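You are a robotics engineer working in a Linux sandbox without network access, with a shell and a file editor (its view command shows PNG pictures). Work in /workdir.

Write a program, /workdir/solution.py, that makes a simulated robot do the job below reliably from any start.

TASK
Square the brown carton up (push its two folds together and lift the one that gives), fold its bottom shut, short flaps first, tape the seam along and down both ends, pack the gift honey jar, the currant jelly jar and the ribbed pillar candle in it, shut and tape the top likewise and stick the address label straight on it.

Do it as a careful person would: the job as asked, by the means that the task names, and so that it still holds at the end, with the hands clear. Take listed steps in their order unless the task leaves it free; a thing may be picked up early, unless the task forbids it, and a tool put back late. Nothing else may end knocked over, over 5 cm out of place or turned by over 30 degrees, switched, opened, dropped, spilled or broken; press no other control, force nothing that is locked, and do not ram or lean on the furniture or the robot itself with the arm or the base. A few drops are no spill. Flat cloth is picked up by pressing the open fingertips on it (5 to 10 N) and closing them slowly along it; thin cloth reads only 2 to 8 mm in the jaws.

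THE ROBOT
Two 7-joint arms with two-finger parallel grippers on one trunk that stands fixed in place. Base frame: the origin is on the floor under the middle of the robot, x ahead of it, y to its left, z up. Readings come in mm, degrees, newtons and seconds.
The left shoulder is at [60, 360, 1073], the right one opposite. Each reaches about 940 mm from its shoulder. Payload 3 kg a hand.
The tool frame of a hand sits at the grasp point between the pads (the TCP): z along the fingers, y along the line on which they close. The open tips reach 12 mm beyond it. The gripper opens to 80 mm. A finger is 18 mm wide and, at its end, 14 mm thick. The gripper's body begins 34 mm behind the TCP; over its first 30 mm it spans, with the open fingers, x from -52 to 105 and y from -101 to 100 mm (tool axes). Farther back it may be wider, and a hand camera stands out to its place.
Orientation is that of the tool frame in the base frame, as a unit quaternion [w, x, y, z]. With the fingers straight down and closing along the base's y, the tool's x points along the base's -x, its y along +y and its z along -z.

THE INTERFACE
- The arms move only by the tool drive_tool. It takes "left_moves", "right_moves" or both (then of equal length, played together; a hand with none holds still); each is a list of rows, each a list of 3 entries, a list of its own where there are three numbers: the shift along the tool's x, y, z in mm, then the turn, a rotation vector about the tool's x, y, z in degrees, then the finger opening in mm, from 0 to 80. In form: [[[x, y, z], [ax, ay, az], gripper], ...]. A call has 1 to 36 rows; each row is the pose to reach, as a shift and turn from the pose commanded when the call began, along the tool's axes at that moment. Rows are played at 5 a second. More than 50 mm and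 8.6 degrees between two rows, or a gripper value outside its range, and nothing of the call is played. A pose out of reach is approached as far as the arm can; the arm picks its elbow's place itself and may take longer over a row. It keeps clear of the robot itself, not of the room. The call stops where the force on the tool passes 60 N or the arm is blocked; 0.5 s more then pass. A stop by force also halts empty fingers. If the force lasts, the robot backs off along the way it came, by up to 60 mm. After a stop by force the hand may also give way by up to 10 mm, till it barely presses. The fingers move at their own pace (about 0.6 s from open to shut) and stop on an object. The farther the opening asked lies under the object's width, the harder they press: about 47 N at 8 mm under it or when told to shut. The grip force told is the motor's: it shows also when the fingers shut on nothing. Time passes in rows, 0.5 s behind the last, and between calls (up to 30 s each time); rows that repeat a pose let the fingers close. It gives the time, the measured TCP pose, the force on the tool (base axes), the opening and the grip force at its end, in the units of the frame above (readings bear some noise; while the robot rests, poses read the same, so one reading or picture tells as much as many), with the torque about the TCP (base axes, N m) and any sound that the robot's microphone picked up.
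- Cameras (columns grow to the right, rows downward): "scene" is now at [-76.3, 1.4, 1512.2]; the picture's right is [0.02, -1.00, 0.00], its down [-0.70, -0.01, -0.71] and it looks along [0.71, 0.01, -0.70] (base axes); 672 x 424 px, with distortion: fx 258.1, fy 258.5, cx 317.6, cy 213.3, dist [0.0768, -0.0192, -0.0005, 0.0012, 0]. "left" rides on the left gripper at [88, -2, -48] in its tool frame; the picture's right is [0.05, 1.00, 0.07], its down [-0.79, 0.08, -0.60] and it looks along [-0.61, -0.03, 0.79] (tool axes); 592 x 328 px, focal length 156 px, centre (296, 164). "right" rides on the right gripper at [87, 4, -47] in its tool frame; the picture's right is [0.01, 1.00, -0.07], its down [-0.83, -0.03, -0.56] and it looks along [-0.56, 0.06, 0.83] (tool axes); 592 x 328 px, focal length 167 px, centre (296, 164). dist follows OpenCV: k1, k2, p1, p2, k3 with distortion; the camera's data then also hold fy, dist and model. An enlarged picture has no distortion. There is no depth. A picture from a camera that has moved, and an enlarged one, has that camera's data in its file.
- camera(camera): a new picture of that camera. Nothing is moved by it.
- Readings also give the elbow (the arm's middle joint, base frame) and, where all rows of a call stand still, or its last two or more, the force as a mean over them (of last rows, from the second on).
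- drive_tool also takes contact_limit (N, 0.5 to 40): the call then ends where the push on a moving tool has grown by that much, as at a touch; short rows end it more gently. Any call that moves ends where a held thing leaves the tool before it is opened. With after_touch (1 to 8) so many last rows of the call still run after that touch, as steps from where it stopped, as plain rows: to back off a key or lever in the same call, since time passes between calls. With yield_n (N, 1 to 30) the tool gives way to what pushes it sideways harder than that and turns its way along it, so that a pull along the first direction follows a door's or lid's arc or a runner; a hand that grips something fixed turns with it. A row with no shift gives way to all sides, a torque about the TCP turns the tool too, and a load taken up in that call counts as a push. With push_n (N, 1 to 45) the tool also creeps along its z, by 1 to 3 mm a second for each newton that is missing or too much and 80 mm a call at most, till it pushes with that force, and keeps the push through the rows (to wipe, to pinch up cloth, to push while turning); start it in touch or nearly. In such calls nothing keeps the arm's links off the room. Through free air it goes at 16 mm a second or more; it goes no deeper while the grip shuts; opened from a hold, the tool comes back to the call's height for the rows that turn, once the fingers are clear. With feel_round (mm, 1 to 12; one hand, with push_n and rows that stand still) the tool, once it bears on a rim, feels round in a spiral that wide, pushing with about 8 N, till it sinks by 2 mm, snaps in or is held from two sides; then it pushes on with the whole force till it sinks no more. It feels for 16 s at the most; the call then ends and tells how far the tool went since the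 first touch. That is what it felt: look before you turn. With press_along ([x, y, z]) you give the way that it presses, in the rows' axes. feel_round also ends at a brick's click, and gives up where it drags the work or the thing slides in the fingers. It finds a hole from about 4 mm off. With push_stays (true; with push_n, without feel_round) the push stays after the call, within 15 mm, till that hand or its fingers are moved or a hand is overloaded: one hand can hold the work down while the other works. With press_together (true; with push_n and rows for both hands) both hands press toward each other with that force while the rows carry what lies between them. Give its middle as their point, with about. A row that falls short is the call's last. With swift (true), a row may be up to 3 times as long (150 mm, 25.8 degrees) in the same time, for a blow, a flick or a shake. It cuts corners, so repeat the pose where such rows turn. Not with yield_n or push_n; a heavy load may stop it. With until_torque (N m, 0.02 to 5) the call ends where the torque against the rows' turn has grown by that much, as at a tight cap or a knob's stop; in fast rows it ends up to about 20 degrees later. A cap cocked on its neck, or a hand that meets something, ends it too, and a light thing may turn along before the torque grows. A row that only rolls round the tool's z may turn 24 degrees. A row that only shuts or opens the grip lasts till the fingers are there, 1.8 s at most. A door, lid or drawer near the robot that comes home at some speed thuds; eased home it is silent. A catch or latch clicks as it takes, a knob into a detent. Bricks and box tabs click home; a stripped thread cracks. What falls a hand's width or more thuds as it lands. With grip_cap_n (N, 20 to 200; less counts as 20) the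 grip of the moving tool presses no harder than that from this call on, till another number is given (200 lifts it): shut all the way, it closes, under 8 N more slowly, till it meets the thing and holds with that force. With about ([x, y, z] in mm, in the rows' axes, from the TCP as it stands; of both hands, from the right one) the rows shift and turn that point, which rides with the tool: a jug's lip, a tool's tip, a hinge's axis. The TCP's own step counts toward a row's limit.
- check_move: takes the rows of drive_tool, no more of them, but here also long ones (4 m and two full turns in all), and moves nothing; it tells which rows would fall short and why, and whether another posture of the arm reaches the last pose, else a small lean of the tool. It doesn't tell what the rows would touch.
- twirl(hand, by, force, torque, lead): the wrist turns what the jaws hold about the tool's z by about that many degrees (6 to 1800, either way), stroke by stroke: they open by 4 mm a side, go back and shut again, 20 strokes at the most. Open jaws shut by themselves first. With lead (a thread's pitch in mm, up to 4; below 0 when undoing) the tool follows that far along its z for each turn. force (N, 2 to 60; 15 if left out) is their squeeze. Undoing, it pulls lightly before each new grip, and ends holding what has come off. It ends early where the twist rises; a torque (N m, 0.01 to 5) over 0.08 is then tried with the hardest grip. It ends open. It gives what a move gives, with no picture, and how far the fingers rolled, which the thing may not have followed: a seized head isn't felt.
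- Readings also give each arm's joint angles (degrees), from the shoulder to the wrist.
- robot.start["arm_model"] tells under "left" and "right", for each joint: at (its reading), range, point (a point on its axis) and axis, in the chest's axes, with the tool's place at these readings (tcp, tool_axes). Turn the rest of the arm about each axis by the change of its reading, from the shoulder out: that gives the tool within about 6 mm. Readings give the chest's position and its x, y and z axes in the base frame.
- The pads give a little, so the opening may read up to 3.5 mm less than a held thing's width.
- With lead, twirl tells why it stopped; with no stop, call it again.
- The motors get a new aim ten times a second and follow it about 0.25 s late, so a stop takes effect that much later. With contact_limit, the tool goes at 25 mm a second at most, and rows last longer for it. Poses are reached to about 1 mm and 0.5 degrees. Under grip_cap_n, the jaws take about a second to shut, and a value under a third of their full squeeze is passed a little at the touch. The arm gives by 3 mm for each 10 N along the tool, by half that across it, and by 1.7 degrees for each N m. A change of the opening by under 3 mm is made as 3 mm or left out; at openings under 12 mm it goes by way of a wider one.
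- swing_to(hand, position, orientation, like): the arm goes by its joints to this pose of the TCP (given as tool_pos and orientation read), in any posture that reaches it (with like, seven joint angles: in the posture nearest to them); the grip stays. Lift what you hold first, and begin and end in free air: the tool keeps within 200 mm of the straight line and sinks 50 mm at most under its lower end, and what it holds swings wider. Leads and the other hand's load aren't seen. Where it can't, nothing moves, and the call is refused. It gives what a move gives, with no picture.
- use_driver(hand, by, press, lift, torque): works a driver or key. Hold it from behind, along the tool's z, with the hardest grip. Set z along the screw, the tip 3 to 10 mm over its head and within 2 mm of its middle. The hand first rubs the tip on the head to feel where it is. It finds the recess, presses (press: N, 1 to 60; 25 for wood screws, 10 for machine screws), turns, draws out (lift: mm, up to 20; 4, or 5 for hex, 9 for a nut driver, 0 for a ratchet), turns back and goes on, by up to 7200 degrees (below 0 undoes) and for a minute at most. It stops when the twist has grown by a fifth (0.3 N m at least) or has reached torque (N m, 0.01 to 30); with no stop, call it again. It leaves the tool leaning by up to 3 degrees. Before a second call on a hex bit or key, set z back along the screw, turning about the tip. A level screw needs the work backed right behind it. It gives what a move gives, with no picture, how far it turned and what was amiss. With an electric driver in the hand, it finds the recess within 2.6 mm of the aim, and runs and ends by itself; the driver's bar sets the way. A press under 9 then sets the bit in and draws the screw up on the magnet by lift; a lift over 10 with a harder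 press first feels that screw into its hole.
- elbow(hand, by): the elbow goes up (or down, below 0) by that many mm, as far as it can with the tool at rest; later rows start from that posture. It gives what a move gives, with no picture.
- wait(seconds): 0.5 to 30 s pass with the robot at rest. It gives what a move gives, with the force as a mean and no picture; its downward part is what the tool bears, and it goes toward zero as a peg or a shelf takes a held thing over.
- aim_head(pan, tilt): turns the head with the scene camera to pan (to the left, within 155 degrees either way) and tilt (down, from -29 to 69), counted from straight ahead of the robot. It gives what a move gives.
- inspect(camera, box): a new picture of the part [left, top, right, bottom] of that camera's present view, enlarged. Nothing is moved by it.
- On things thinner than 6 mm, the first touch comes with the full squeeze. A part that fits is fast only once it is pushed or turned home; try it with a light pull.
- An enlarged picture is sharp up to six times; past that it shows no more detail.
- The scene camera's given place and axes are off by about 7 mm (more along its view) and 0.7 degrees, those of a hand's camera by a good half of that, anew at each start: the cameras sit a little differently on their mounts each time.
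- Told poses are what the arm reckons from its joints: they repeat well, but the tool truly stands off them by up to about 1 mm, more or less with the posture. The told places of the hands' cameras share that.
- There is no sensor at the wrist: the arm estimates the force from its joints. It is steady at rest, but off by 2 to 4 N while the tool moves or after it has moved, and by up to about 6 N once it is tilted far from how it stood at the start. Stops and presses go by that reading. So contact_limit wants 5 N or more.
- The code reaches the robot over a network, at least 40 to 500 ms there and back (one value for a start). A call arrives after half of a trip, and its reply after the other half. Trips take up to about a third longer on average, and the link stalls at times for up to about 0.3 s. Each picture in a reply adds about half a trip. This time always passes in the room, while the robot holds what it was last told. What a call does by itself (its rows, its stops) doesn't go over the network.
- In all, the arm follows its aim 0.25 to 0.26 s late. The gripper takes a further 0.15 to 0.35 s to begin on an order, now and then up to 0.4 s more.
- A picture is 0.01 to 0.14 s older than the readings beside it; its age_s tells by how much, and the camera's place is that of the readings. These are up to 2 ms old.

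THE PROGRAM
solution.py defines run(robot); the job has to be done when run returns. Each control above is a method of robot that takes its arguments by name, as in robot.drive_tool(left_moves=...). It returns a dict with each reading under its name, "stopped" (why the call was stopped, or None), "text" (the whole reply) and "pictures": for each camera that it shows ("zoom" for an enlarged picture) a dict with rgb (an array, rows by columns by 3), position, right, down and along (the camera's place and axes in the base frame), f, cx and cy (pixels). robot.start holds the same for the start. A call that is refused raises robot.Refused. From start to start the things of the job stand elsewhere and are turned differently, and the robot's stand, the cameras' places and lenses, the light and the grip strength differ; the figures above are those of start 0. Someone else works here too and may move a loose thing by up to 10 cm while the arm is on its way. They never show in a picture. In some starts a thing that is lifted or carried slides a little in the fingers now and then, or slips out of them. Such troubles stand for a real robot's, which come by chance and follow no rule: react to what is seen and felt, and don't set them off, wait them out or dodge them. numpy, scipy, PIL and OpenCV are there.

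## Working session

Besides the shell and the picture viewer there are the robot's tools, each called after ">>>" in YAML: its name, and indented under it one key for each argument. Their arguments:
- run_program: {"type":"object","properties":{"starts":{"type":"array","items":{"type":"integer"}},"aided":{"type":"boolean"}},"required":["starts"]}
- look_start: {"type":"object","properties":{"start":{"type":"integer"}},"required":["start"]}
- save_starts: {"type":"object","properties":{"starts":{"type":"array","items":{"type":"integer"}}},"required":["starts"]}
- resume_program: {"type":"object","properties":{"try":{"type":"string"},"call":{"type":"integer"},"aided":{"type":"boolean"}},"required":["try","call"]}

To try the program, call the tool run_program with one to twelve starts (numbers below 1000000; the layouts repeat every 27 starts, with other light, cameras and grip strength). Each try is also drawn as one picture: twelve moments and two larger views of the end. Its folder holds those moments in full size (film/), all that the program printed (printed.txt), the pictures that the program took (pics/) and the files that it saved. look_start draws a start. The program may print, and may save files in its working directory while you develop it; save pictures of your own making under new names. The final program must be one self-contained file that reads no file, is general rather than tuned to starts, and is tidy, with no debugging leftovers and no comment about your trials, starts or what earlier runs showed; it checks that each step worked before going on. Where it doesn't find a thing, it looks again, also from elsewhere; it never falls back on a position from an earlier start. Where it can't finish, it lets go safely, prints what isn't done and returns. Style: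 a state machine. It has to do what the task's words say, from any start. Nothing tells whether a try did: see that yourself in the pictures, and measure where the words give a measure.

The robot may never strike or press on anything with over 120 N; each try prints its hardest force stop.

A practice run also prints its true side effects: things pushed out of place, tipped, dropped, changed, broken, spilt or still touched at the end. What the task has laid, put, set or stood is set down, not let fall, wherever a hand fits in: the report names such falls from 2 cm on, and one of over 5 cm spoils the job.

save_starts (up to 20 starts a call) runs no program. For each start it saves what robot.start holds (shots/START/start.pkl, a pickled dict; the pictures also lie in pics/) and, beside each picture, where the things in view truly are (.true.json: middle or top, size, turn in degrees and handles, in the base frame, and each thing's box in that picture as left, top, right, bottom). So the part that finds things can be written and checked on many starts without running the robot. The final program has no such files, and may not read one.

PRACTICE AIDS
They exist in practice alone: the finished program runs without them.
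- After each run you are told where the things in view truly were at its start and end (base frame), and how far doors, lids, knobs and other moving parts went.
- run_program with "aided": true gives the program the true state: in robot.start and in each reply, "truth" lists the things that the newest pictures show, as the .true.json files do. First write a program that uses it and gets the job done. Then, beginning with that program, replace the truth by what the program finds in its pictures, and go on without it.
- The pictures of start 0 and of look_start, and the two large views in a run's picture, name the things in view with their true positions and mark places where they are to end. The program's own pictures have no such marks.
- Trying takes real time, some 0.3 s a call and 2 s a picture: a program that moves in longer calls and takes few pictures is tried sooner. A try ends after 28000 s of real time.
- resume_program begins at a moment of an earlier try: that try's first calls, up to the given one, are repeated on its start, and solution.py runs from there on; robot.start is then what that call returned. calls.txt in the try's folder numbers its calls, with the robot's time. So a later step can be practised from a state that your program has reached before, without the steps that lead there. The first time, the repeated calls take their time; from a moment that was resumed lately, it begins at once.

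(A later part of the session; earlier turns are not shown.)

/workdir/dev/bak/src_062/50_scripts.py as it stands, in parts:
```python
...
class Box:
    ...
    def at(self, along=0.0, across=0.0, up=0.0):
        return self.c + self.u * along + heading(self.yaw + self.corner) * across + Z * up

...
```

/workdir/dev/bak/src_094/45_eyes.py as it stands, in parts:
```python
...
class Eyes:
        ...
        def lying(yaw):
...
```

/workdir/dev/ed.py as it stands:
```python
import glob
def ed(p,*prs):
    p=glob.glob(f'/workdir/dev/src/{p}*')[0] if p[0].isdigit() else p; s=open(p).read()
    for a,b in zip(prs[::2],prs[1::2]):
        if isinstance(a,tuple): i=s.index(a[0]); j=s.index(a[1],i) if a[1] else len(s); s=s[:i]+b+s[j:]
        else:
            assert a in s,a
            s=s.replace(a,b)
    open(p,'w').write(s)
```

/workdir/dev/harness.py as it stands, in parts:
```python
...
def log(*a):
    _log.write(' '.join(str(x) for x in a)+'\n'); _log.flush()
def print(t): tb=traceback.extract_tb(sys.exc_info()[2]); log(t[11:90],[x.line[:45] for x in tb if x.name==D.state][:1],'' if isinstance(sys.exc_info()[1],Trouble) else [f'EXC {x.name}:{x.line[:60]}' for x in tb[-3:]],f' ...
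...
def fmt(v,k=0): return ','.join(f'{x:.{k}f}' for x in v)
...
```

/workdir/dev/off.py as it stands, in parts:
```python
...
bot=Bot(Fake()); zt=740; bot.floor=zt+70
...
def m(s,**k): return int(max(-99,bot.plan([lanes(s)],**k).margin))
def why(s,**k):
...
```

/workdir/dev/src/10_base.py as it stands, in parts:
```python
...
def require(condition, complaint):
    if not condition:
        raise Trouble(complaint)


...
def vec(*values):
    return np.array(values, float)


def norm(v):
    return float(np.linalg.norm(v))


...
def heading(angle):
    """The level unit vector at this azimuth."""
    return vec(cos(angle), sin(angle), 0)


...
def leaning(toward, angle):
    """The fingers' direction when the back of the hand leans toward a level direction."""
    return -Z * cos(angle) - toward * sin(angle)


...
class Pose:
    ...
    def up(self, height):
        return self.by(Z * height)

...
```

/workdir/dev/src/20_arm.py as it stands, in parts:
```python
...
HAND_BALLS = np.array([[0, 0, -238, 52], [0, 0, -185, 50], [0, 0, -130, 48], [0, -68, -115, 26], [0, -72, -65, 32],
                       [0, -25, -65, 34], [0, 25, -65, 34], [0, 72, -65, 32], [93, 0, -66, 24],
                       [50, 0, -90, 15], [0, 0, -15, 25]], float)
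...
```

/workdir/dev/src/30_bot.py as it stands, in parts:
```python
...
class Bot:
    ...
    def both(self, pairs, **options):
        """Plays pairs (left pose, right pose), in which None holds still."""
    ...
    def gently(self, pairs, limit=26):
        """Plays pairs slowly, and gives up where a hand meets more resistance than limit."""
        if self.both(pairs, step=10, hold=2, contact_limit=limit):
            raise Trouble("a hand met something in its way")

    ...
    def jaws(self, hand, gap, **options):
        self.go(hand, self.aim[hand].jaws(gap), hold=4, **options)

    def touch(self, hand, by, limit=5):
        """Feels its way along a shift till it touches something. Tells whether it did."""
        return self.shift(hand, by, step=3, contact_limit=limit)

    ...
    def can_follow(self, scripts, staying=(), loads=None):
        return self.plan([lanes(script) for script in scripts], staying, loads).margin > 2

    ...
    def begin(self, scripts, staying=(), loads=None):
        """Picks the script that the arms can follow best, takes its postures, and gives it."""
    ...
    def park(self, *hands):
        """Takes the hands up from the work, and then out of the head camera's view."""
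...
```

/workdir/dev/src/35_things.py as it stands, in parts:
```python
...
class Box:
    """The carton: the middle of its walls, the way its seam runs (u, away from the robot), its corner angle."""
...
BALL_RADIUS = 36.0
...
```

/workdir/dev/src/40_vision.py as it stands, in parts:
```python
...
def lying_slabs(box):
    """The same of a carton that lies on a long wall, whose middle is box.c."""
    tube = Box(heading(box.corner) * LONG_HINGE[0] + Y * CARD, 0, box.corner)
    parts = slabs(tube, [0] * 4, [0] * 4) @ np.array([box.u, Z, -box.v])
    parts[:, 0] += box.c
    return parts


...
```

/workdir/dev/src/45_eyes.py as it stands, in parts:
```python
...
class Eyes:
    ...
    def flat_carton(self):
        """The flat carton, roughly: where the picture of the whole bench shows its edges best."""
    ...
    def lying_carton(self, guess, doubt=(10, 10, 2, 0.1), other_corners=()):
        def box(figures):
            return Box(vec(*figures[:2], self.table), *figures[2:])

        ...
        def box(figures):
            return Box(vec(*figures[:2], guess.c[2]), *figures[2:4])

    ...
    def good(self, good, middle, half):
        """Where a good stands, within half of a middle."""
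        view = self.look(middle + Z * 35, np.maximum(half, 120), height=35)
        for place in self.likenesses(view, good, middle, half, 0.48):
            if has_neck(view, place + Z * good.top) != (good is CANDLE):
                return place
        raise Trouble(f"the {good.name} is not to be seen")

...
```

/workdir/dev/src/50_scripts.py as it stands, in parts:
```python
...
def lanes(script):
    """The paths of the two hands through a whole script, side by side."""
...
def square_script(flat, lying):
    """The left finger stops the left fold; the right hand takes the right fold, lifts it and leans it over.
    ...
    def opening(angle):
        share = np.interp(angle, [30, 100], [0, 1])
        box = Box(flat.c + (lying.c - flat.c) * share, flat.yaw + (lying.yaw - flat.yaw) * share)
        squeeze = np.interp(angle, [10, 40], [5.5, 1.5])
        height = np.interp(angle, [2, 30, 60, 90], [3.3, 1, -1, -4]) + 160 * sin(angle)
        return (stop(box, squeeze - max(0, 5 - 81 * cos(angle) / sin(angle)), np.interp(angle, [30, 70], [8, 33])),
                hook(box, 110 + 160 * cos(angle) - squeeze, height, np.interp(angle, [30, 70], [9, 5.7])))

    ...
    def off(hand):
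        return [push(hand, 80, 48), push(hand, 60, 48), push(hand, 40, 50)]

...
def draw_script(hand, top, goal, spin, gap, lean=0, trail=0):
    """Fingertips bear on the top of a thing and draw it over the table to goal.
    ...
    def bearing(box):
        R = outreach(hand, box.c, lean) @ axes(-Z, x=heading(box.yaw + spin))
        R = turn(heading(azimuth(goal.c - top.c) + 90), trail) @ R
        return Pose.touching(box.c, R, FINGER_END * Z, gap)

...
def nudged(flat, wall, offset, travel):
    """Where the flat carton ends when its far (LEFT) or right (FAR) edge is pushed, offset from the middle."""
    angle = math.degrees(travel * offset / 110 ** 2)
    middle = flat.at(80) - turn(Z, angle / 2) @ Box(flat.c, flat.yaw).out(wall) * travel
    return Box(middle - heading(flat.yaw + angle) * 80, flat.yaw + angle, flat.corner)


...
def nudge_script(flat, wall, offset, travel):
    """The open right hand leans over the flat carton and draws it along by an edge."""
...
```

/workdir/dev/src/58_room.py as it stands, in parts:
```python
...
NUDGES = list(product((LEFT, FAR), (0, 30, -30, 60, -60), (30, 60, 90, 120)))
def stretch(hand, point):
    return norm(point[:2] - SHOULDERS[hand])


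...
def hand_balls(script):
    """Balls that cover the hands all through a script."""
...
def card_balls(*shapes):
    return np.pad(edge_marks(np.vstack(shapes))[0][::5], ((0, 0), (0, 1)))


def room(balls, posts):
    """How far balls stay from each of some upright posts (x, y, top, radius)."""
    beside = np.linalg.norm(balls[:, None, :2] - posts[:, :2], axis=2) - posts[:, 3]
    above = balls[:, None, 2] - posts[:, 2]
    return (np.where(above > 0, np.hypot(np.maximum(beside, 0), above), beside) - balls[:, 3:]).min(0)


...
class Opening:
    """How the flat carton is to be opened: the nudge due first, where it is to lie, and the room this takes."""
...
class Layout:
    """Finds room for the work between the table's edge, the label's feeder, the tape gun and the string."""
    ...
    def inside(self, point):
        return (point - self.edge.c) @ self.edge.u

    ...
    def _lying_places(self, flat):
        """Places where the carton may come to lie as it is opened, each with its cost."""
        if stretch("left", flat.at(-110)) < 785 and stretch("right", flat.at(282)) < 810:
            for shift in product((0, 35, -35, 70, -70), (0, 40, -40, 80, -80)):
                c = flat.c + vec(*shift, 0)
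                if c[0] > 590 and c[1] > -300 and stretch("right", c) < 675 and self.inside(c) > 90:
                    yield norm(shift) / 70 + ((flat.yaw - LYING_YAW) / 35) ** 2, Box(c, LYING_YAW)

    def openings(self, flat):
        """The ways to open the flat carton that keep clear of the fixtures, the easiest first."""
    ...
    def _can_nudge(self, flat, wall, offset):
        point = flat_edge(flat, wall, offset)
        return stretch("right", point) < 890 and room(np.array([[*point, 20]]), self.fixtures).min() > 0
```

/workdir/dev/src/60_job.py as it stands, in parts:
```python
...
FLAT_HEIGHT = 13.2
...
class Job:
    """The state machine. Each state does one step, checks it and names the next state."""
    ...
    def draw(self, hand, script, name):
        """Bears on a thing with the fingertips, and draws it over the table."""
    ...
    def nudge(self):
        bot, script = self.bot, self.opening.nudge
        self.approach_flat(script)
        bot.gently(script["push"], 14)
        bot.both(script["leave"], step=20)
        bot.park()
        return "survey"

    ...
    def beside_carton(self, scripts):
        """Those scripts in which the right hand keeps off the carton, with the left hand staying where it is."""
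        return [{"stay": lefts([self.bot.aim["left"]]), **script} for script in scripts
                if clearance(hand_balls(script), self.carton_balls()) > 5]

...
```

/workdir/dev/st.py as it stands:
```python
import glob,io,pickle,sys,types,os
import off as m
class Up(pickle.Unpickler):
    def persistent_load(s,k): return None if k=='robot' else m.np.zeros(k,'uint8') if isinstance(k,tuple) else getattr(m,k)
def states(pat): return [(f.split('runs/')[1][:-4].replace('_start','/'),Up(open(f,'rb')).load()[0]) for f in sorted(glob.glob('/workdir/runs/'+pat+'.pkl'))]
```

>>> run_program:
  starts: [22]
  aided: true

```text
start 22: the program ran to its end; ended at 134 s after 68 calls; force stops 0; side effects: none; picture: runs/132_start22/film.png
truly, at the start (base frame, mm): brown carton middle [626.0, -334.0, 740.0], turned -107.0 degrees; gift honey jar middle [644.0, -137.0, 773.0], turned -84.0 degrees; brown carton inside top [586.0, -322.0, 822.0], turned -107.0 degrees; currant jelly jar middle [698.0, 76.0, 773.0], turned 51.0 degrees; ribbed pillar candle middle [610.0, 29.0, 768.0], turned 146.0 degrees; address label middle [808.0, -72.0, 814.0], turned -93.0 degrees; brown carton back bottom flap middle [496.0, -462.0, 750.0], turned to 0.0 degrees (shut 90.0, open 0.0); brown carton right bottom flap middle [491.0, -492.0, 743.0], turned to -0.0 degrees (shut 90.0, open 0.0); brown carton back wall middle [581.0, -487.0, 750.0], turned to 178.0 degrees (shut 90.0, open 0.0); brown carton front bottom flap middle [541.0, -309.0, 740.0], turned to 0.0 degrees (shut 90.0, open 0.0); brown carton left bottom flap middle [554.0, -281.0, 747.0], turned to 0.0 degrees (shut 90.0, open 0.0); brown carton left wall middle [635.0, -305.0, 747.0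], turned to 2.0 degrees (shut 90.0, open 0.0); brown carton back top flap middle [666.0, -513.0, 750.0], turned to 0.0 degrees (shut 90.0, open 0.0); brown carton front top flap middle [712.0, -359.0, 740.0], turned to 0.0 degrees (shut 90.0, open 0.0); brown carton left top flap middle [716.0, -329.0, 747.0], turned to 0.0 degrees (shut 90.0, open 0.0); red tape gun middle [703.0, -690.0, 767.0], turned -31.0 degrees
truly, at the end (base frame, mm): brown carton middle [627.0, -334.0, 740.0], turned -107.0 degrees; gift honey jar middle [644.0, -137.0, 773.0], turned -84.0 degrees; brown carton inside top [586.0, -322.0, 822.0], turned -107.0 degrees; currant jelly jar middle [698.0, 76.0, 773.0], turned 51.0 degrees; ribbed pillar candle middle [610.0, 29.0, 768.0], turned 146.0 degrees; address label middle [808.0, -72.0, 814.0], turned -93.0 degrees
truly, parts that move: brown carton back bottom flap turns from 90 (shut) to 0 (open) degrees: 0 at the start, 0 to 0 on the way, 0 at the end; brown carton right bottom flap turns from 90 (shut) to 0 (open) degrees: -0 at the start, -0 to -0 on the way, -0 at the end; brown carton back wall turns from 90 (shut) to 0 (open) degrees: 178 at the start, 178 to 178 on the way, 178 at the end; brown carton front bottom flap turns from 90 (shut) to 0 (open) degrees: 0 at the start, 0 to 0 on the way, 0 at the end; brown carton left bottom flap turns from 90 (shut) to 0 (open) degrees: 0 at the start, 0 to 0 on the way, 0 at the end; brown carton left wall turns from 90 (shut) to 0 (open) degrees: 2 at the start, 2 to 2 on the way, 2 at the end; brown carton back top flap turns from 90 (shut) to 0 (open) degrees: 0 at the start, 0 to 0 on the way, 0 at the end; brown carton front top flap turns from 90 (shut) to 0 (open) degrees: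 0 at the start, 0 to 0 on the way, 0 at the end
```

```bash
cd /workdir/dev && head -20 ../runs/132_start22/log.txt | cut -c1-150; sed -n '/^def square_script/,/^def /p' src/50_scripts.py; cat > t.py <<'E'
from st import *
import off
from off import *
(_,j)=states('132_start22/st_*survey')[-1]; off.bot=bot=j.bot; L=j.layout; flat=j.flat
print(flat,L.edge,L.spot, L.inside(flat.at(80)))
print('direct',stretch("left", flat.at(-110)),stretch("right", flat.at(282)),[(round(c,1),b.c[:2]) for c,b in L._lying_places(flat)])
for n in NUDGES:
    e=nudged(flat,*n)
    if L.inside(e.at(80))>70: print(n,round(L.inside(e.at(80))),L._can_nudge(flat,*n[:2]),e.c[:2],round(e.yaw),len(list(L._lying_places(e))))
for o in islice(L.openings(flat),25): print(o.lying.c,bool(o.nudge),why(o.nudge or square_script(flat,o.lying)))
E
python t.py; python mont.py -c 1 -w 1000 $(ls ../runs/132_start22/film/* | tail -1)
```

```text
=prepare@0
   cal scene 11 12 -0.2,-0.9,-0.0,6.4,0.8,9.8
   cal left 2 2 0.1,0.1,0.2,1.4,-2.1,2.1
   cal right 2 2 0.0,0.1,0.2,2.0,1.2,4.1
=feel_table@16
=survey@24
survey: there is no room to open the carton ['require(self.opening, "there is no room to op']  @35
=survey@38
survey: there is no room to open the carton ['require(self.opening, "there is no room to op']  @49
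=survey@52
survey: there is no room to open the carton ['require(self.opening, "there is no room to op']  @63
== end @66 t=132
    end  ('627,-334,740', -107.0, 0) ('586,-322,822', -107.0)
def square_script(flat, lying):
    """The left finger stops the left fold; the right hand takes the right fold, lifts it and leans it over.

    Of flat and lying, c is the middle of the wall that rests on the table.
    """
    def stop(box, ahead, tilt):
        point = box.at(ahead - 110, 0, 1.2 + 18 * sin(tilt))
        return Pose.touching(point, axes(leaning(-box.u, tilt), x=-box.u), (-FINGER_HALF_WIDTH, 0, FINGER_END), 40)

    def hook(box, along, height, tilt):
        return Pose.touching(box.at(along, 0, height), axes(leaning(box.u, tilt), y=-box.u), (0, -40, FINGER_END), 80)

    def opening(angle):
        share = np.interp(angle, [30, 100], [0, 1])
        box = Box(flat.c + (lying.c - flat.c) * share, flat.yaw + (lying.yaw - flat.yaw) * share)
        squeeze = np.interp(angle, [10, 40], [5.5, 1.5])
        height = np.interp(angle, [2, 30, 60, 90], [3.3, 1, -1, -4]) + 160 * sin(angle)
        return (stop(box, squeeze - max(0, 5 - 81 * cos(angle) / sin(angle)), np.interp(angle, [30, 70], [8, 33])),
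                hook(box, 110 + 160 * cos(angle) - squeeze, height, np.interp(angle, [30, 70], [9, 5.7])))

    def over(angle, height):
        return hook(lying, 108.5 + 160 * cos(min(angle, 128)), 160 * sin(angle) - 1 + height, 5.7)

    last = opening(108)[0]
    along, height = 110 + 160 * cos(flat.corner), 3.3 + 160 * sin(flat.corner)
    over_folds = [(stop(flat, -15, 8).up(lift), hook(flat, along + 12, height + lift, 9)) for lift in (110, 25, 0.2)]
    return {"approach": over_folds[:2],
            "land": over_folds[2:],
            "squeeze": [(stop(flat, 4, 8), hook(flat, along - 5, height, 9))],
            "give": [opening(max(angle, flat.corner)) for angle in (5, 10, 15, 20, 30)],
            "open": [opening(max(angle, flat.corner)) for angle in (40, 50, 60, 70, 80, 90, 100, 108)],
            "clear": lefts([last.by(10 * Z - 30 * lying.u), last.by(200 * Z - 100 * lying.u)]),
            "lean": rights([over(angle, -4) for angle in (113, 120, 127, 133)]),
            "crease": rights([over(141, -4)]),
            "leave": rights([over(angle, 0) for angle in (130, 120, 110, 100, 90)] + [over(90, 30), over(90, 80)])}


def stand_script(lying, upright, slant):
Box(c=array([ 626., -335.,  738.]), yaw=np.float64(-106.84580124810198), corner=np.float64(2.1033877151888403)) Box(c=array([ 502., -410.,  738.]), yaw=np.float64(-2.5), corner=90.0) [ 670. -190.  738.] 100.93337551073002
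direct 839.5981620264456 542.5372878062242 []
((0, 1), 0, 30) 72 True [ 597. -326.] -107 0
((0, 1), 30, 30) 72 True [ 591. -326.] -103 0
((0, 1), -30, 30) 72 True [ 603. -327.] -111 0
((0, 1), 60, 30) 71 True [ 585. -326.] -98 0
((0, 1), -60, 30) 73 True [ 609. -328.] -115 0
((1, 0), 0, 30) 108 True [ 635. -306.] -107 0
((1, 0), 0, 60) 116 True [ 643. -277.] -107 0
((1, 0), 0, 90) 123 True [ 652. -249.] -107 0
((1, 0), 0, 120) 131 True [ 661. -220.] -107 0
((1, 0), 30, 30) 107 False [ 628. -304.] -103 0
((1, 0), 30, 60) 111 False [ 627. -274.] -98 9
((1, 0), 30, 90) 113 False [ 625. -243.] -94 12
((1, 0), 30, 120) 113 False [ 620. -213.] -90 15
((1, 0), -30, 30) 109 True [ 641. -308.] -111 0
((1, 0), -30, 60) 120 True [ 659. -283.] -115 0
((1, 0), -30, 90) 133 True [ 678. -259.] -120 0
((1, 0), -30, 120) 148 True [ 699. -237.] -124 0
((1, 0), 60, 30) 106 True [ 621. -303.] -98 0
((1, 0), 60, 60) 107 True [ 611. -272.] -90 9
((1, 0), 60, 90) 103 True [ 597. -243.] -81 8
((1, 0), 60, 120) 95 True [ 579. -215.] -73 10
((1, 0), -60, 30) 111 True [ 648. -311.] -115 0
((1, 0), -60, 60) 124 True [ 673. -291.] -124 0
((1, 0), -60, 90) 142 True [ 701. -274.] -132 0
((1, 0), -60, 120) 163 True [ 732. -261.] -141 0
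/workdir/runs/132_start22 (1000, 625) ['11_134s.png']
```

View /tmp/m.png

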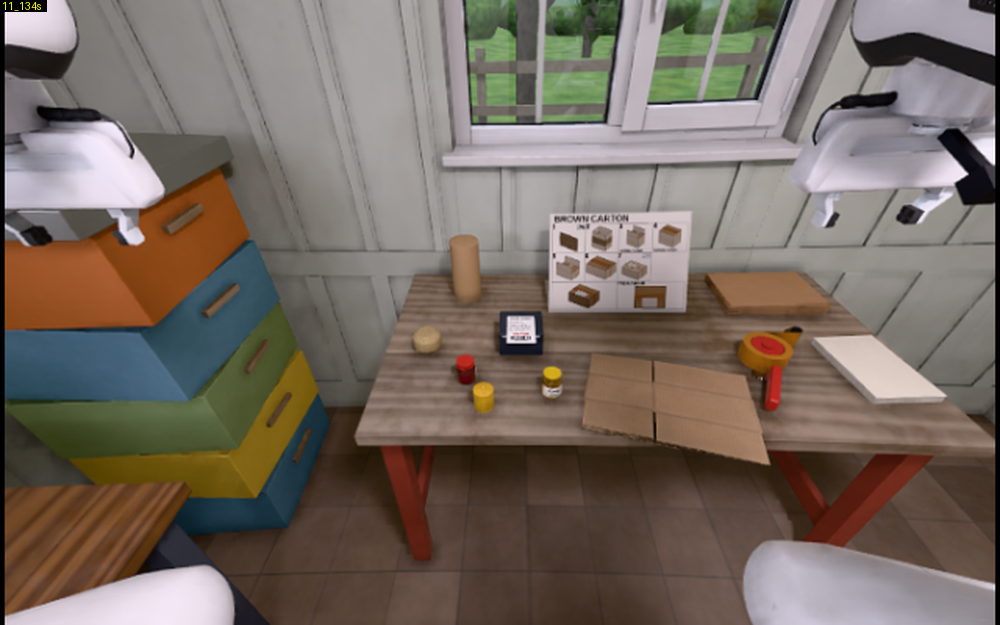

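```bash
cd /workdir/dev && sed -n '/^def hand_balls/,/^def /p' src/58_room.py; cat >> t.py <<'E'
print(L.fixtures[-7:])
for off_ in (60,70,80,0,-30,-60):
  for tr in (30,60,90):
    s=nudge_script(flat,FAR,off_,tr); e=nudged(flat,FAR,off_,tr); r=room(hand_balls(s),L.fixtures)
    least = np.minimum(room(card_balls(lying_slabs(flat)), L.fixtures) - 6, 8)
    print(off_,tr,round(r.min()),r.argmin(),m(s),[(round(room(hand_balls(square_script(e,l)),L.fixtures).min()),round((room(card_balls(*map(lying_slabs,[e,l,replace(l,corner=141)])),L.fixtures)-least).min())) for c,l in sorted(L._lying_places(e),key=lambda x:x[0])][:8])
E
python t.py | tail -26; cat lays.py | head -30
```

```text
def hand_balls(script):
    """Balls that cover the hands all through a script."""
    balls = []
    for pose in filter(None, (pose for part in script.values() for pair in part for pose in pair)):
        hand = np.vstack([HAND_BALLS, [[0, side * (pose.gap / 2 + 7), 2, 10] for side in (-1, 1)]])
        balls.append(np.c_[pose.p + hand[:, :3] @ pose.R.T, hand[:, 3]])
    return np.vstack(balls)


def card_balls(*shapes):
((1, 0), -60, 120) 163 True [ 732. -261.] -141 0
[[ 739. -702.  792.   56.]
 [ 776. -774.  792.   25.]
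 [ 795. -808.  792.   14.]
 [ 660. -685.  792.   18.]
 [ 617. -659.  792.   16.]
 [ 574. -633.  792.   16.]
 [ 830.  189.  798.   36.]]
60 30 -15 16 22 []
60 60 -15 16 22 [(13, 51), (13, 35), (13, 50), (13, 16), (13, 8), (13, 29), (13, -12), (13, 7)]
60 90 -15 16 22 [(55, 33), (55, 23), (55, 48), (55, 3), (55, -3), (55, 25), (55, -2), (55, -25)]
70 30 -12 15 22 []
70 60 -12 15 22 [(20, 56), (20, 39), (20, 55), (20, 21), (20, 12), (20, 34), (20, -9), (20, 9)]
70 90 -12 15 22 [(64, 42), (64, 29), (64, 60), (64, 12), (64, 3), (64, 33), (64, 7), (64, -24)]
80 30 -17 16 22 []
80 60 -17 16 22 [(24, 59), (24, 44), (24, 59), (24, 26), (24, 17), (24, -5), (24, 12), (24, -14)]
80 90 -17 16 22 [(74, 51), (74, 36), (74, 69), (74, 20), (74, 11), (74, 41), (74, 15), (74, -17)]
0 30 -14 16 22 []
0 60 -14 16 22 []
0 90 -14 16 22 []
-30 30 -6 16 22 []
-30 60 -6 16 22 []
-30 90 -6 16 22 []
-60 30 -1 16 22 []
-60 60 -1 16 22 []
-60 90 -1 16 22 []
from off import *
import json
def layout(n):
    st=pickle.load(open(f'/workdir/shots/{n}/start.pkl','rb')); P=dict(st['pictures']['scene']); K=np.array([[P['f'],0,P['cx']],[0,P['f'],P['cy']],[0,0,1]])
    P['rgb']=cv2.undistort(P['rgb'],K,np.array(P['dist'],float)); v=View(P,np.zeros(6))
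    d=json.load(open(f'/workdir/shots/{n}/pics/000_scene.true.json')); d=d if isinstance(d,list) else d.get('things',d); T={t['name']:t for t in d}
    c=T['brown carton inside']; flat=Box(Box(vec(*c['top']),c['yaw']).at(0,42,-83),c['yaw'],2); e=Eyes.__new__(Eyes); e.table=zt=flat.c[2]
    edge=e.table_edge(v,flat); t=T['address label']; label=Box(vec(*t['centre']),t['yaw']+90)
    if 'red tape gun' in T: t=T['red tape gun']; gun=Box(vec(*t['centre'][:2],zt),t['yaw']-2)
    else:
        try: gun=e.gun(v,BENCH,BENCH_HALF,2.5)
        except Trouble: gun=Box(flat.at(80)+vec(40,-330,0),.1)
    goods={g:vec(*next(t for k,t in T.items() if g.name in k)['centre'][:2],zt) for g in GOODS}
    return flat,edge,label,gun,goods
def f2(b): return f'{b.c[0]:.0f},{b.c[1]:.0f},{b.yaw:.0f}'
def one(n):
    t=time.time(); flat,edge,label,gun,goods=layout(n); L=Layout(edge,label,gun); bot.floor=flat.c[2]+60
    out=f'{n} flat {f2(flat)} gun {f2(gun)} spot {L.spot[:2]} in{L.inside(L.spot):.0f} rm{room(L.work_balls,L.fixtures).min():.0f}'
    global nudge_script
    for it in range(4):
        seen={}; o=None
        for i,o_ in zip(range(30),L.openings(flat)):
            mm=m(o_.nudge or square_script(flat,o_.lying))
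            if mm>2: o=o_; break
        if o is None: out+=' NONE'; break
        if it==0: out+=f' move{(room(np.vstack([o.balls,L.work_balls]),goods_posts(goods.values()))<15).sum()}'
        if not o.nudge: out+=f' | sq#{i} m{mm} {f2(o.lying)} st{[m(stand_script(o.lying,Box(L.spot+Z*ON_FLAPS,WORK_YAW),k)) for k in(20,30)]}'; break
        nd=next(nd for nd in NUDGES if norm(nudge_script(flat,*nd)['push'][-1][1].p-o.nudge['push'][-1][1].p)<.01); flat=nudged(flat,*nd); out+=f' | {"R" if nd[0][0] else "F"}{nd[1:]}#{i} m{mm} y{flat.yaw:.0f}'
    return out+f' {time.time()-t:.0f}s'
if __name__=='__main__':
```

```bash
cd /workdir/dev && grep -n -A3 "^HAND_BALLS" src/20_arm.py; grep -n -A3 "^def leaning" src/10_base.py; cat > e1.py <<'E'
from ed import ed
ed('50','def nudge_script(flat, wall, offset, travel):','def nudge_script(flat, wall, offset, travel, lean=15):','leaning(-out, 15 if wall[0] else 28)','leaning(-out, lean if wall[0] else 28)')
E
python e1.py; cat > t.py <<'E'
from st import *
import off
from off import *
(_,j)=states('132_start22/st_*survey')[-1]; off.bot=bot=j.bot; L=j.layout; flat=j.flat
for off_ in (60,80,30,0,-30,-60):
  for lean in (15,28,33):
    s=nudge_script(flat,FAR,off_,60,lean); B=hand_balls(s); r=np.array([room(b[None],L.fixtures).min() for b in B]).reshape(-1,len(HAND_BALLS)+2)
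    print(off_,lean,r.min(0),m(s))
E
python t.py
```

```text
5:HAND_BALLS = np.array([[0, 0, -238, 52], [0, 0, -185, 50], [0, 0, -130, 48], [0, -68, -115, 26], [0, -72, -65, 32],
6-                       [0, -25, -65, 34], [0, 25, -65, 34], [0, 72, -65, 32], [93, 0, -66, 24],
7-                       [50, 0, -90, 15], [0, 0, -15, 25]], float)
8-FOREARM_BALLS = np.array([[-310, 0, 60], [-235, 0, 60], [-180, 50, 50], [-125, 85, 32], [-65, 90, 34],
85:def leaning(toward, angle):
86-    """The fingers' direction when the back of the hand leans toward a level direction."""
87-    return -Z * cos(angle) - toward * sin(angle)
88-
60 15 [148.  98.  45.  60.   8.  -1.  -8.  14.  26.  47. -15.   3.  -1.] 22
60 28 [153. 102.  50.  65.  19.   9.  -1.  21.  41.  51. -12.   5.   0.] 22
60 33 [155. 105.  53.  67.  21.  14.   3.  24.  45.  52. -10.   6.   1.] 22
80 15 [151. 100.  48.  54.   0.   2.  -5.   1.  26.  47. -16.   5. -17.] 22
80 28 [155. 106.  55.  56.   5.  12.   2.   9.  41.  51. -10.   8. -15.] 22
80 33 [158. 108.  58.  58.   8.  17.   5.  12.  45.  53.  -7.   9. -14.] 22
30 15 [147.  96.  43.  55.   3.  -5.   1.  39.  26.  47. -27.  -4.  29.] 22
30 28 [152. 101.  48.  64.  13.   2.   8.  44.  41.  51. -21.  -2.  29.] 22
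30 33 [154. 103.  51.  68.  18.   5.  11.  47.  45.  51. -19.  -1.  29.] 22
0 15 [150. 100.  48.  54.   2.  -7.  23.  67.  30.  50.  -2. -14.  59.] 22
0 28 [154. 104.  54.  60.  12.   0.  28.  71.  44.  54.   1. -12.  59.] 22
0 33 [157. 107.  56.  62.  15.   4.  31.  73.  48.  56.   2. -11.  59.] 22
-30 15 [156. 108.  60.  50.  -6.   7.  49.  96.  61.  65.  27.  -4.  88.] 22
-30 28 [161. 113.  66.  55.   1.  14.  54.  99.  62.  69.  29.  -3.  89.] 22
-30 33 [164. 116.  68.  58.   5.  17.  56. 100.  63.  70.  29.  -3.  89.] 22
-60 15 [166. 120.  77.  54.  -1.  31.  78. 125.  82.  87.  57.  25. 118.] 22
-60 28 [171. 126.  83.  59.   7.  36.  81. 128.  83.  90.  58.  25. 119.] 22
-60 33 [174. 128.  85.  62.  10.  39.  83. 129.  84.  91.  58.  26. 119.] 22
```

```bash
cd /workdir/dev && grep -n -B3 -A1 'self.draw("' src/60_job.py; grep -n "FLAT_HEIGHT" src/*.py | cut -c1-140; cat > e1.py <<'E'
from ed import ed
ed('50','def nudge_script(flat, wall, offset, travel, lean=15):','def nudge_script(flat, wall, offset, travel):','leaning(-out, lean if wall[0] else 28)','leaning(-out, 15 if wall[0] else 28)',
'''    start, end = bearing(top), bearing(goal)
''','''    start, end = bearing(top), bearing(goal)
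    loose = end.jaws(min(80, 3 * gap))
''','[end.up(3).jaws(3 * gap), end.up(130).jaws(3 * gap)]','[loose.up(3), loose.up(130)]',
'def showing_script','''def slide_script(flat, end):
    """Where its edges cannot be got at, the right hand slides the flat carton by its upper face."""
    top, goal = (Box(box.at(110, 0, FLAT_HEIGHT), box.yaw) for box in (flat, end))
    return draw_script("right", top, goal, -90, 70)


def showing_script''')
ed('60','FLAT_HEIGHT = 13.2\n','')
ed('35','BALL_RADIUS = 36.0\n','FLAT_HEIGHT, BALL_RADIUS = 13.2, 36.0\n')
ed('58','(30, 60, 90, 120)))\n','(30, 60, 90, 120)))\nSLIDES = list(product(range(-120, 121, 40), range(-120, 201, 40), (-20, 0, 15, 30)))\n',
('        ways, front = [], [(0, [], flat)]','    def _can_nudge'),'''        once = list(self._nudges(flat))
        twice = [(cost + more, first + second) for cost, first in once for more, second in self._nudges(first[0][1])]
        ways = [(cost + more, steps, lying) for cost, steps in [(0, []), *once, *twice, *self._slides(flat)]
                for more, lying in self._lying_places(steps[-1][1] if steps else flat)]
        least = np.minimum(room(card_balls(lying_slabs(flat)), self.fixtures) - 6, 8)
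        for _, steps, lying in sorted(ways, key=lambda way: way[0]):
            rests = [end for _, end in steps] or [flat]
            cards = card_balls(*map(lying_slabs, rests + [lying, replace(lying, corner=141)]))
            if (room(cards, self.fixtures) > least).all():
                scripts = [make_script() for make_script, _ in steps] + [square_script(rests[-1], lying)]
                hands = np.vstack([hand_balls(script) for script in scripts])
                if room(hands, self.fixtures).min() > 6:
                    yield Opening(scripts[0] if steps else None, lying, np.vstack([cards, hands]))

    def _nudges(self, flat):
        """Pushes on an edge, each as its cost and one step: a maker of its script, and where the carton ends."""
        for wall, offset, travel in NUDGES:
            end = nudged(flat, wall, offset, travel)
            if self.inside(end.at(80)) > 85 and self._can_nudge(flat, wall, offset):
                yield 1 + (travel + abs(offset)) / 200, [(partial(nudge_script, flat, wall, offset, travel), end)]

    def _slides(self, flat):
        """The same for slides. They depend on friction, and so cost more."""
        for x, y, angle in SLIDES:
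            middle, yaw = flat.at(80) + vec(x, y, 0), flat.yaw + angle
            end = Box(middle - heading(yaw) * 80, yaw, flat.corner)
            if self.inside(middle) > 85:
                yield 4 + math.hypot(x, y) / 200 + abs(angle) / 60, [(partial(slide_script, flat, end), end)]

''')
E
python e1.py
```

```text
637-    def draw_by_roll(self, strokes, yaw, trail=0):
638-        scripts = [draw_script("right", Box(start, yaw), Box(end, yaw), spin, 0, lean, trail)
639-                   for (start, end), lean, spin in product(strokes, (0, 25), (180, 140, 220, 90, 270, 0))]
640:        self.draw("right", self.bot.begin(self.beside_carton(scripts), ["left"]), "tape gun")
641-
src/60_job.py:6:FLAT_HEIGHT = 13.2
src/60_job.py:269:        eyes.table = bot.pose("right").p[2] - FINGER_END - FLAT_HEIGHT
```

```bash
cd /workdir/dev; grep -n "slide_script\|SLIDES\|FLAT_HEIGHT" src/*.py | cut -c1-140; sed -n '/    def draw(self/,/def carton_room/p;/    def draw_good/,/def stand_good/p' src/60_job.py
```

```text
src/35_things.py:66:FLAT_HEIGHT, BALL_RADIUS = 13.2, 36.0
src/50_scripts.py:353:def slide_script(flat, end):
src/50_scripts.py:355:    top, goal = (Box(box.at(110, 0, FLAT_HEIGHT), box.yaw) for box in (flat, end))
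src/58_room.py:8:SLIDES = list(product(range(-120, 121, 40), range(-120, 201, 40), (-20, 0, 15, 30)))
src/58_room.py:120:        for x, y, angle in SLIDES:
src/58_room.py:124:                yield 4 + math.hypot(x, y) / 200 + abs(angle) / 60, [(partial(slide_script, flat, end), end)]
src/60_job.py:268:        eyes.table = bot.pose("right").p[2] - FINGER_END - FLAT_HEIGHT
    def draw(self, hand, script, name):
        """Bears on a thing with the fingertips, and draws it over the table."""
        bot = self.bot
        end, clear = (script[part][-1][HANDS.index(hand)] for part in ("draw", "leave"))
        bot.both(script["approach"], hold=2)
        require(bot.touch(hand, -Z * 60), f"the {name} is not felt")
        bot.go(hand, end.up(bot.aim[hand].p[2] - end.p[2]), step=6, angle=4, hold=3, push_n=9)
        bot.jaws(hand, clear.gap)
        bot.both(script["leave"], step=15)
        bot.park(hand)

    def carton_room(self):
    def draw_good(self):
        """Draws a fallen good to where a hand has room to stand it up."""
        def way_is_clear(place):
            way = np.c_[np.linspace(fallen.c, place, 12), np.full(12, good.top / 2)]
            return (room(way, posts) >= np.minimum(5, room(way[:1], posts))).all()

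        bot, good, fallen, posts = self.bot, self.handled, self.fallen, self.neighbours(self.handled)
        places = sorted(self.free_places(good, self.carton_room()) + Z * good.body, key=lambda p: norm(p - fallen.c))
        goals = (Box(place, fallen.yaw + spin) for place in filter(way_is_clear, places[::3])
                 for spin in (0, 50, -50, 100, -100) if norm(place - fallen.c) > 40)
        goal = next((goal for goal in islice(goals, 250) if bot.can_follow(self.ways_to_stand(good, goal, [0]))), None)
        require(goal, f"there is no room to stand the {good.name} up")
        back, end = (replace(box, c=box.at(up=good.body - 3)) for box in (fallen, goal))
        script = bot.begin([draw_script(hand, back, end, spin, 22) for hand in HANDS for spin in (0, 180)])
        self.draw(*lanes(script), script, good.name)
        self.let_go_at = goal.c
        return "find_good"

    def stand_good(self):
```

```bash
cd /workdir/dev && cat > e1.py <<'E'
from ed import ed
ed('60','''        bot.both(script["approach"], hold=2)
        require(bot.touch(hand, -Z * 60), f"the {name} is not felt")
''','''        require(bot.touch(hand, -Z * 60), f"the {name} is not felt")
''','"""Bears on a thing with the fingertips, and draws it over the table."""','"""Bears on the thing under the fingertips, and draws it over the table."""',
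'''        self.draw(*lanes(script), script, good.name)
''','''        bot.both(script["approach"], hold=2)
        self.draw(*lanes(script), script, good.name)
''','''        self.draw("right", self.bot.begin(self.beside_carton(scripts), ["left"]), "tape gun")
''','''        script = self.bot.begin(self.beside_carton(scripts), ["left"])
        self.bot.both(script["approach"], hold=2)
        self.draw("right", script, "tape gun")
''','''        bot.gently(script["push"], 14)
        bot.both(script["leave"], step=20)
        bot.park()
        return "survey"
''','''        if "draw" in script:
            self.draw("right", script, "carton")
        else:
            bot.gently(script["push"], 14)
            bot.both(script["leave"], step=20)
            bot.park()
        return "survey"
''')
E
python e1.py; python lint.py 20; cat > mc2.py <<'E'
"""mc2.py N : openings on all layouts, with N random moves of carton or gun"""
from st import *
import off,time
from off import *
def first_surveys():
    got={}
    for run in ('132','130','124','110','109','108','104','094'):
        for d in sorted(glob.glob(f'../runs/{run}_start*')):
            n=int(d.split('start')[1])%27; f=sorted(glob.glob(d+'/st_*'))
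            f=[x for x in f if int(x.split('st_')[-1][:4])>30]
            if n not in got and f:
                try: got[n]=states(f[0][8:-4])[0][1]
                except Exception as e: pass
    return dict(sorted(got.items()))
def solve(L,flat):
    out=''
    for _ in range(4):
        o=next((o for o in islice(L.openings(flat),25) if off.bot.can_follow([o.nudge or square_script(flat,o.lying)])),None)
        if not o: return out+'NONE'
        if not o.nudge: return out+'q'
        k='draw' if 'draw' in o.nudge else 'push'; out+=k[0]; a=o.nudge[k][-1][1]
        flat=next(e for _,[(mk,e)] in (L._slides if k=='draw' else L._nudges)(flat) if norm((b:=mk()[k][-1][1]).p-a.p)+norm(b.R-a.R)<.01)
    return out+'LOOP'
if __name__=='__main__':
    rng=np.random.default_rng(1)
    for n,j in first_surveys().items():
        off.bot=j.bot; L=j.layout; t=time.time(); r=[solve(L,j.flat)]; dt=time.time()-t
        while len(r)<=int(sys.argv[1]):
            yaw=j.flat.yaw+rng.uniform(-15,15); mid=j.flat.at(80)+heading(rng.uniform(0,360))*rng.uniform(50,100); f=Box(mid-heading(yaw)*80,yaw,2)
            if L.inside(mid)>60 and room(card_balls(lying_slabs(f)),L.fixtures).min()>5: r.append(solve(L,f))
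        print(n,*r,f'{dt:.0f}s',end=' | ',flush=True)
E
python mc2.py 3
```

```text
[]
0 pq NONE pq ppq 1s | 1 pq q pq pq 1s | 2 pq pq pq pq 1s | 3 q q pq q 1s | 4 pq dq dq q 1s | 5 pq ppq NONE dq 1s | 6 ppq pq NONE pq 7s | 7 pq pq pq pq 1s | 8 pq pq pq q 1s | 9 q dq dq pq 0s | 10 pq q q pq 1s | 11 q q q pq 0s | 12 q dq q q 0s | 13 ppq ppq ppq dq 2s | 14 pq pq q ppq 1s | 15 q q q pq 0s | 16 pq pq pq pq 1s | 17 pq pq pq NONE 1s | 18 q pq q q 1s | Traceback (most recent call last):
  File "/workdir/dev/mc2.py", line 27, in <module>
    off.bot=j.bot; L=j.layout; t=time.time(); r=[solve(L,j.flat)]; dt=time.time()-t
                     ^^^^^^^^
AttributeError: 'Job' object has no attribute 'layout'
```

```bash
cd /workdir/dev && grep -l "the carton has been moved" ../runs/*/log.txt | wc -l; cat > e1.py <<'E'
from ed import ed
ed('58','''        for _, steps, lying in sorted(ways, key=lambda way: way[0]):
            rests =''','''        offered = set()
        for _, steps, lying in sorted(ways, key=lambda way: way[0]):
            if steps and steps[0][0] in offered:
                continue
            rests =''','''                    yield Opening(scripts[0] if steps''','''                    offered.update(make_script for make_script, _ in steps[:1])
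                    yield Opening(scripts[0] if steps''',
'"""The ways to open the flat carton that keep clear of the fixtures, the easiest first."""','"""Ways to open the flat carton that keep clear of the fixtures and begin differently, the easiest first."""')
E
python e1.py; sed -i "s/>30\]/>(50 if run=='132' else 30)]/" mc2.py; python mc2.py 3
```

```text
0
0 pq dq pq ppq 1s | 1 pq q pq pq 1s | 2 pq pq pq pq 1s | 3 q q pq q 0s | 4 pq dq dq q 1s | 5 pq ppq dq dq 1s | 6 ppq pq ppq pq 6s | 7 pq pq pq pq 1s | 8 pq pq pq q 1s | 9 q dq dq pq 0s | 10 pq q q pq 1s | 11 q q q pq 0s | 12 q dq q q 0s | 13 ppq ppq ppq dq 1s | 14 pq pq q ppq 1s | 15 q q q pq 0s | 16 pq pq pq pq 1s | 17 pq pq pq dq 1s | 18 q pq q q 0s | Traceback (most recent call last):
  File "/workdir/dev/mc2.py", line 27, in <module>
    off.bot=j.bot; L=j.layout; t=time.time(); r=[solve(L,j.flat)]; dt=time.time()-t
                     ^^^^^^^^
AttributeError: 'Job' object has no attribute 'layout'
```

```bash
cd /workdir/dev && sed -i 's/try: got\[n\]=states(f\[0\]\[8:-4\])\[0\]\[1\]/try: j=states(f[0][8:-4])[0][1]; j.layout; got[n]=j/' mc2.py && python mc2.py 0 | tr '|' '\n' | tail -4; cat > x.py <<'E'
Layout._nudges=lambda s,flat:[]
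_sl=slide_script
def slide_script(flat,end):
    s=_sl(flat,end); ENDS[id(s)]=(s,flat,end); return s
ENDS={}
_nu=Job.nudge
def nudge(s):
    _,a,b=ENDS[id(s.opening.nudge)]; r=_nu(s); c=s.eyes.lying_carton(s.eyes.flat_carton())
    log(f'slide: by {fmt((b.at(80)-a.at(80))[:2])},{b.yaw-a.yaw:.0f} miss {fmt((c.at(80)-b.at(80))[:2])},{c.yaw-b.yaw:.0f} corner {c.corner:.1f}'); return r
Job.nudge=nudge
E
python b.py -s stand_up
```

```text
 18 q 0s 
 19 pq 1s 
 22 dq 6s 
 ok
```

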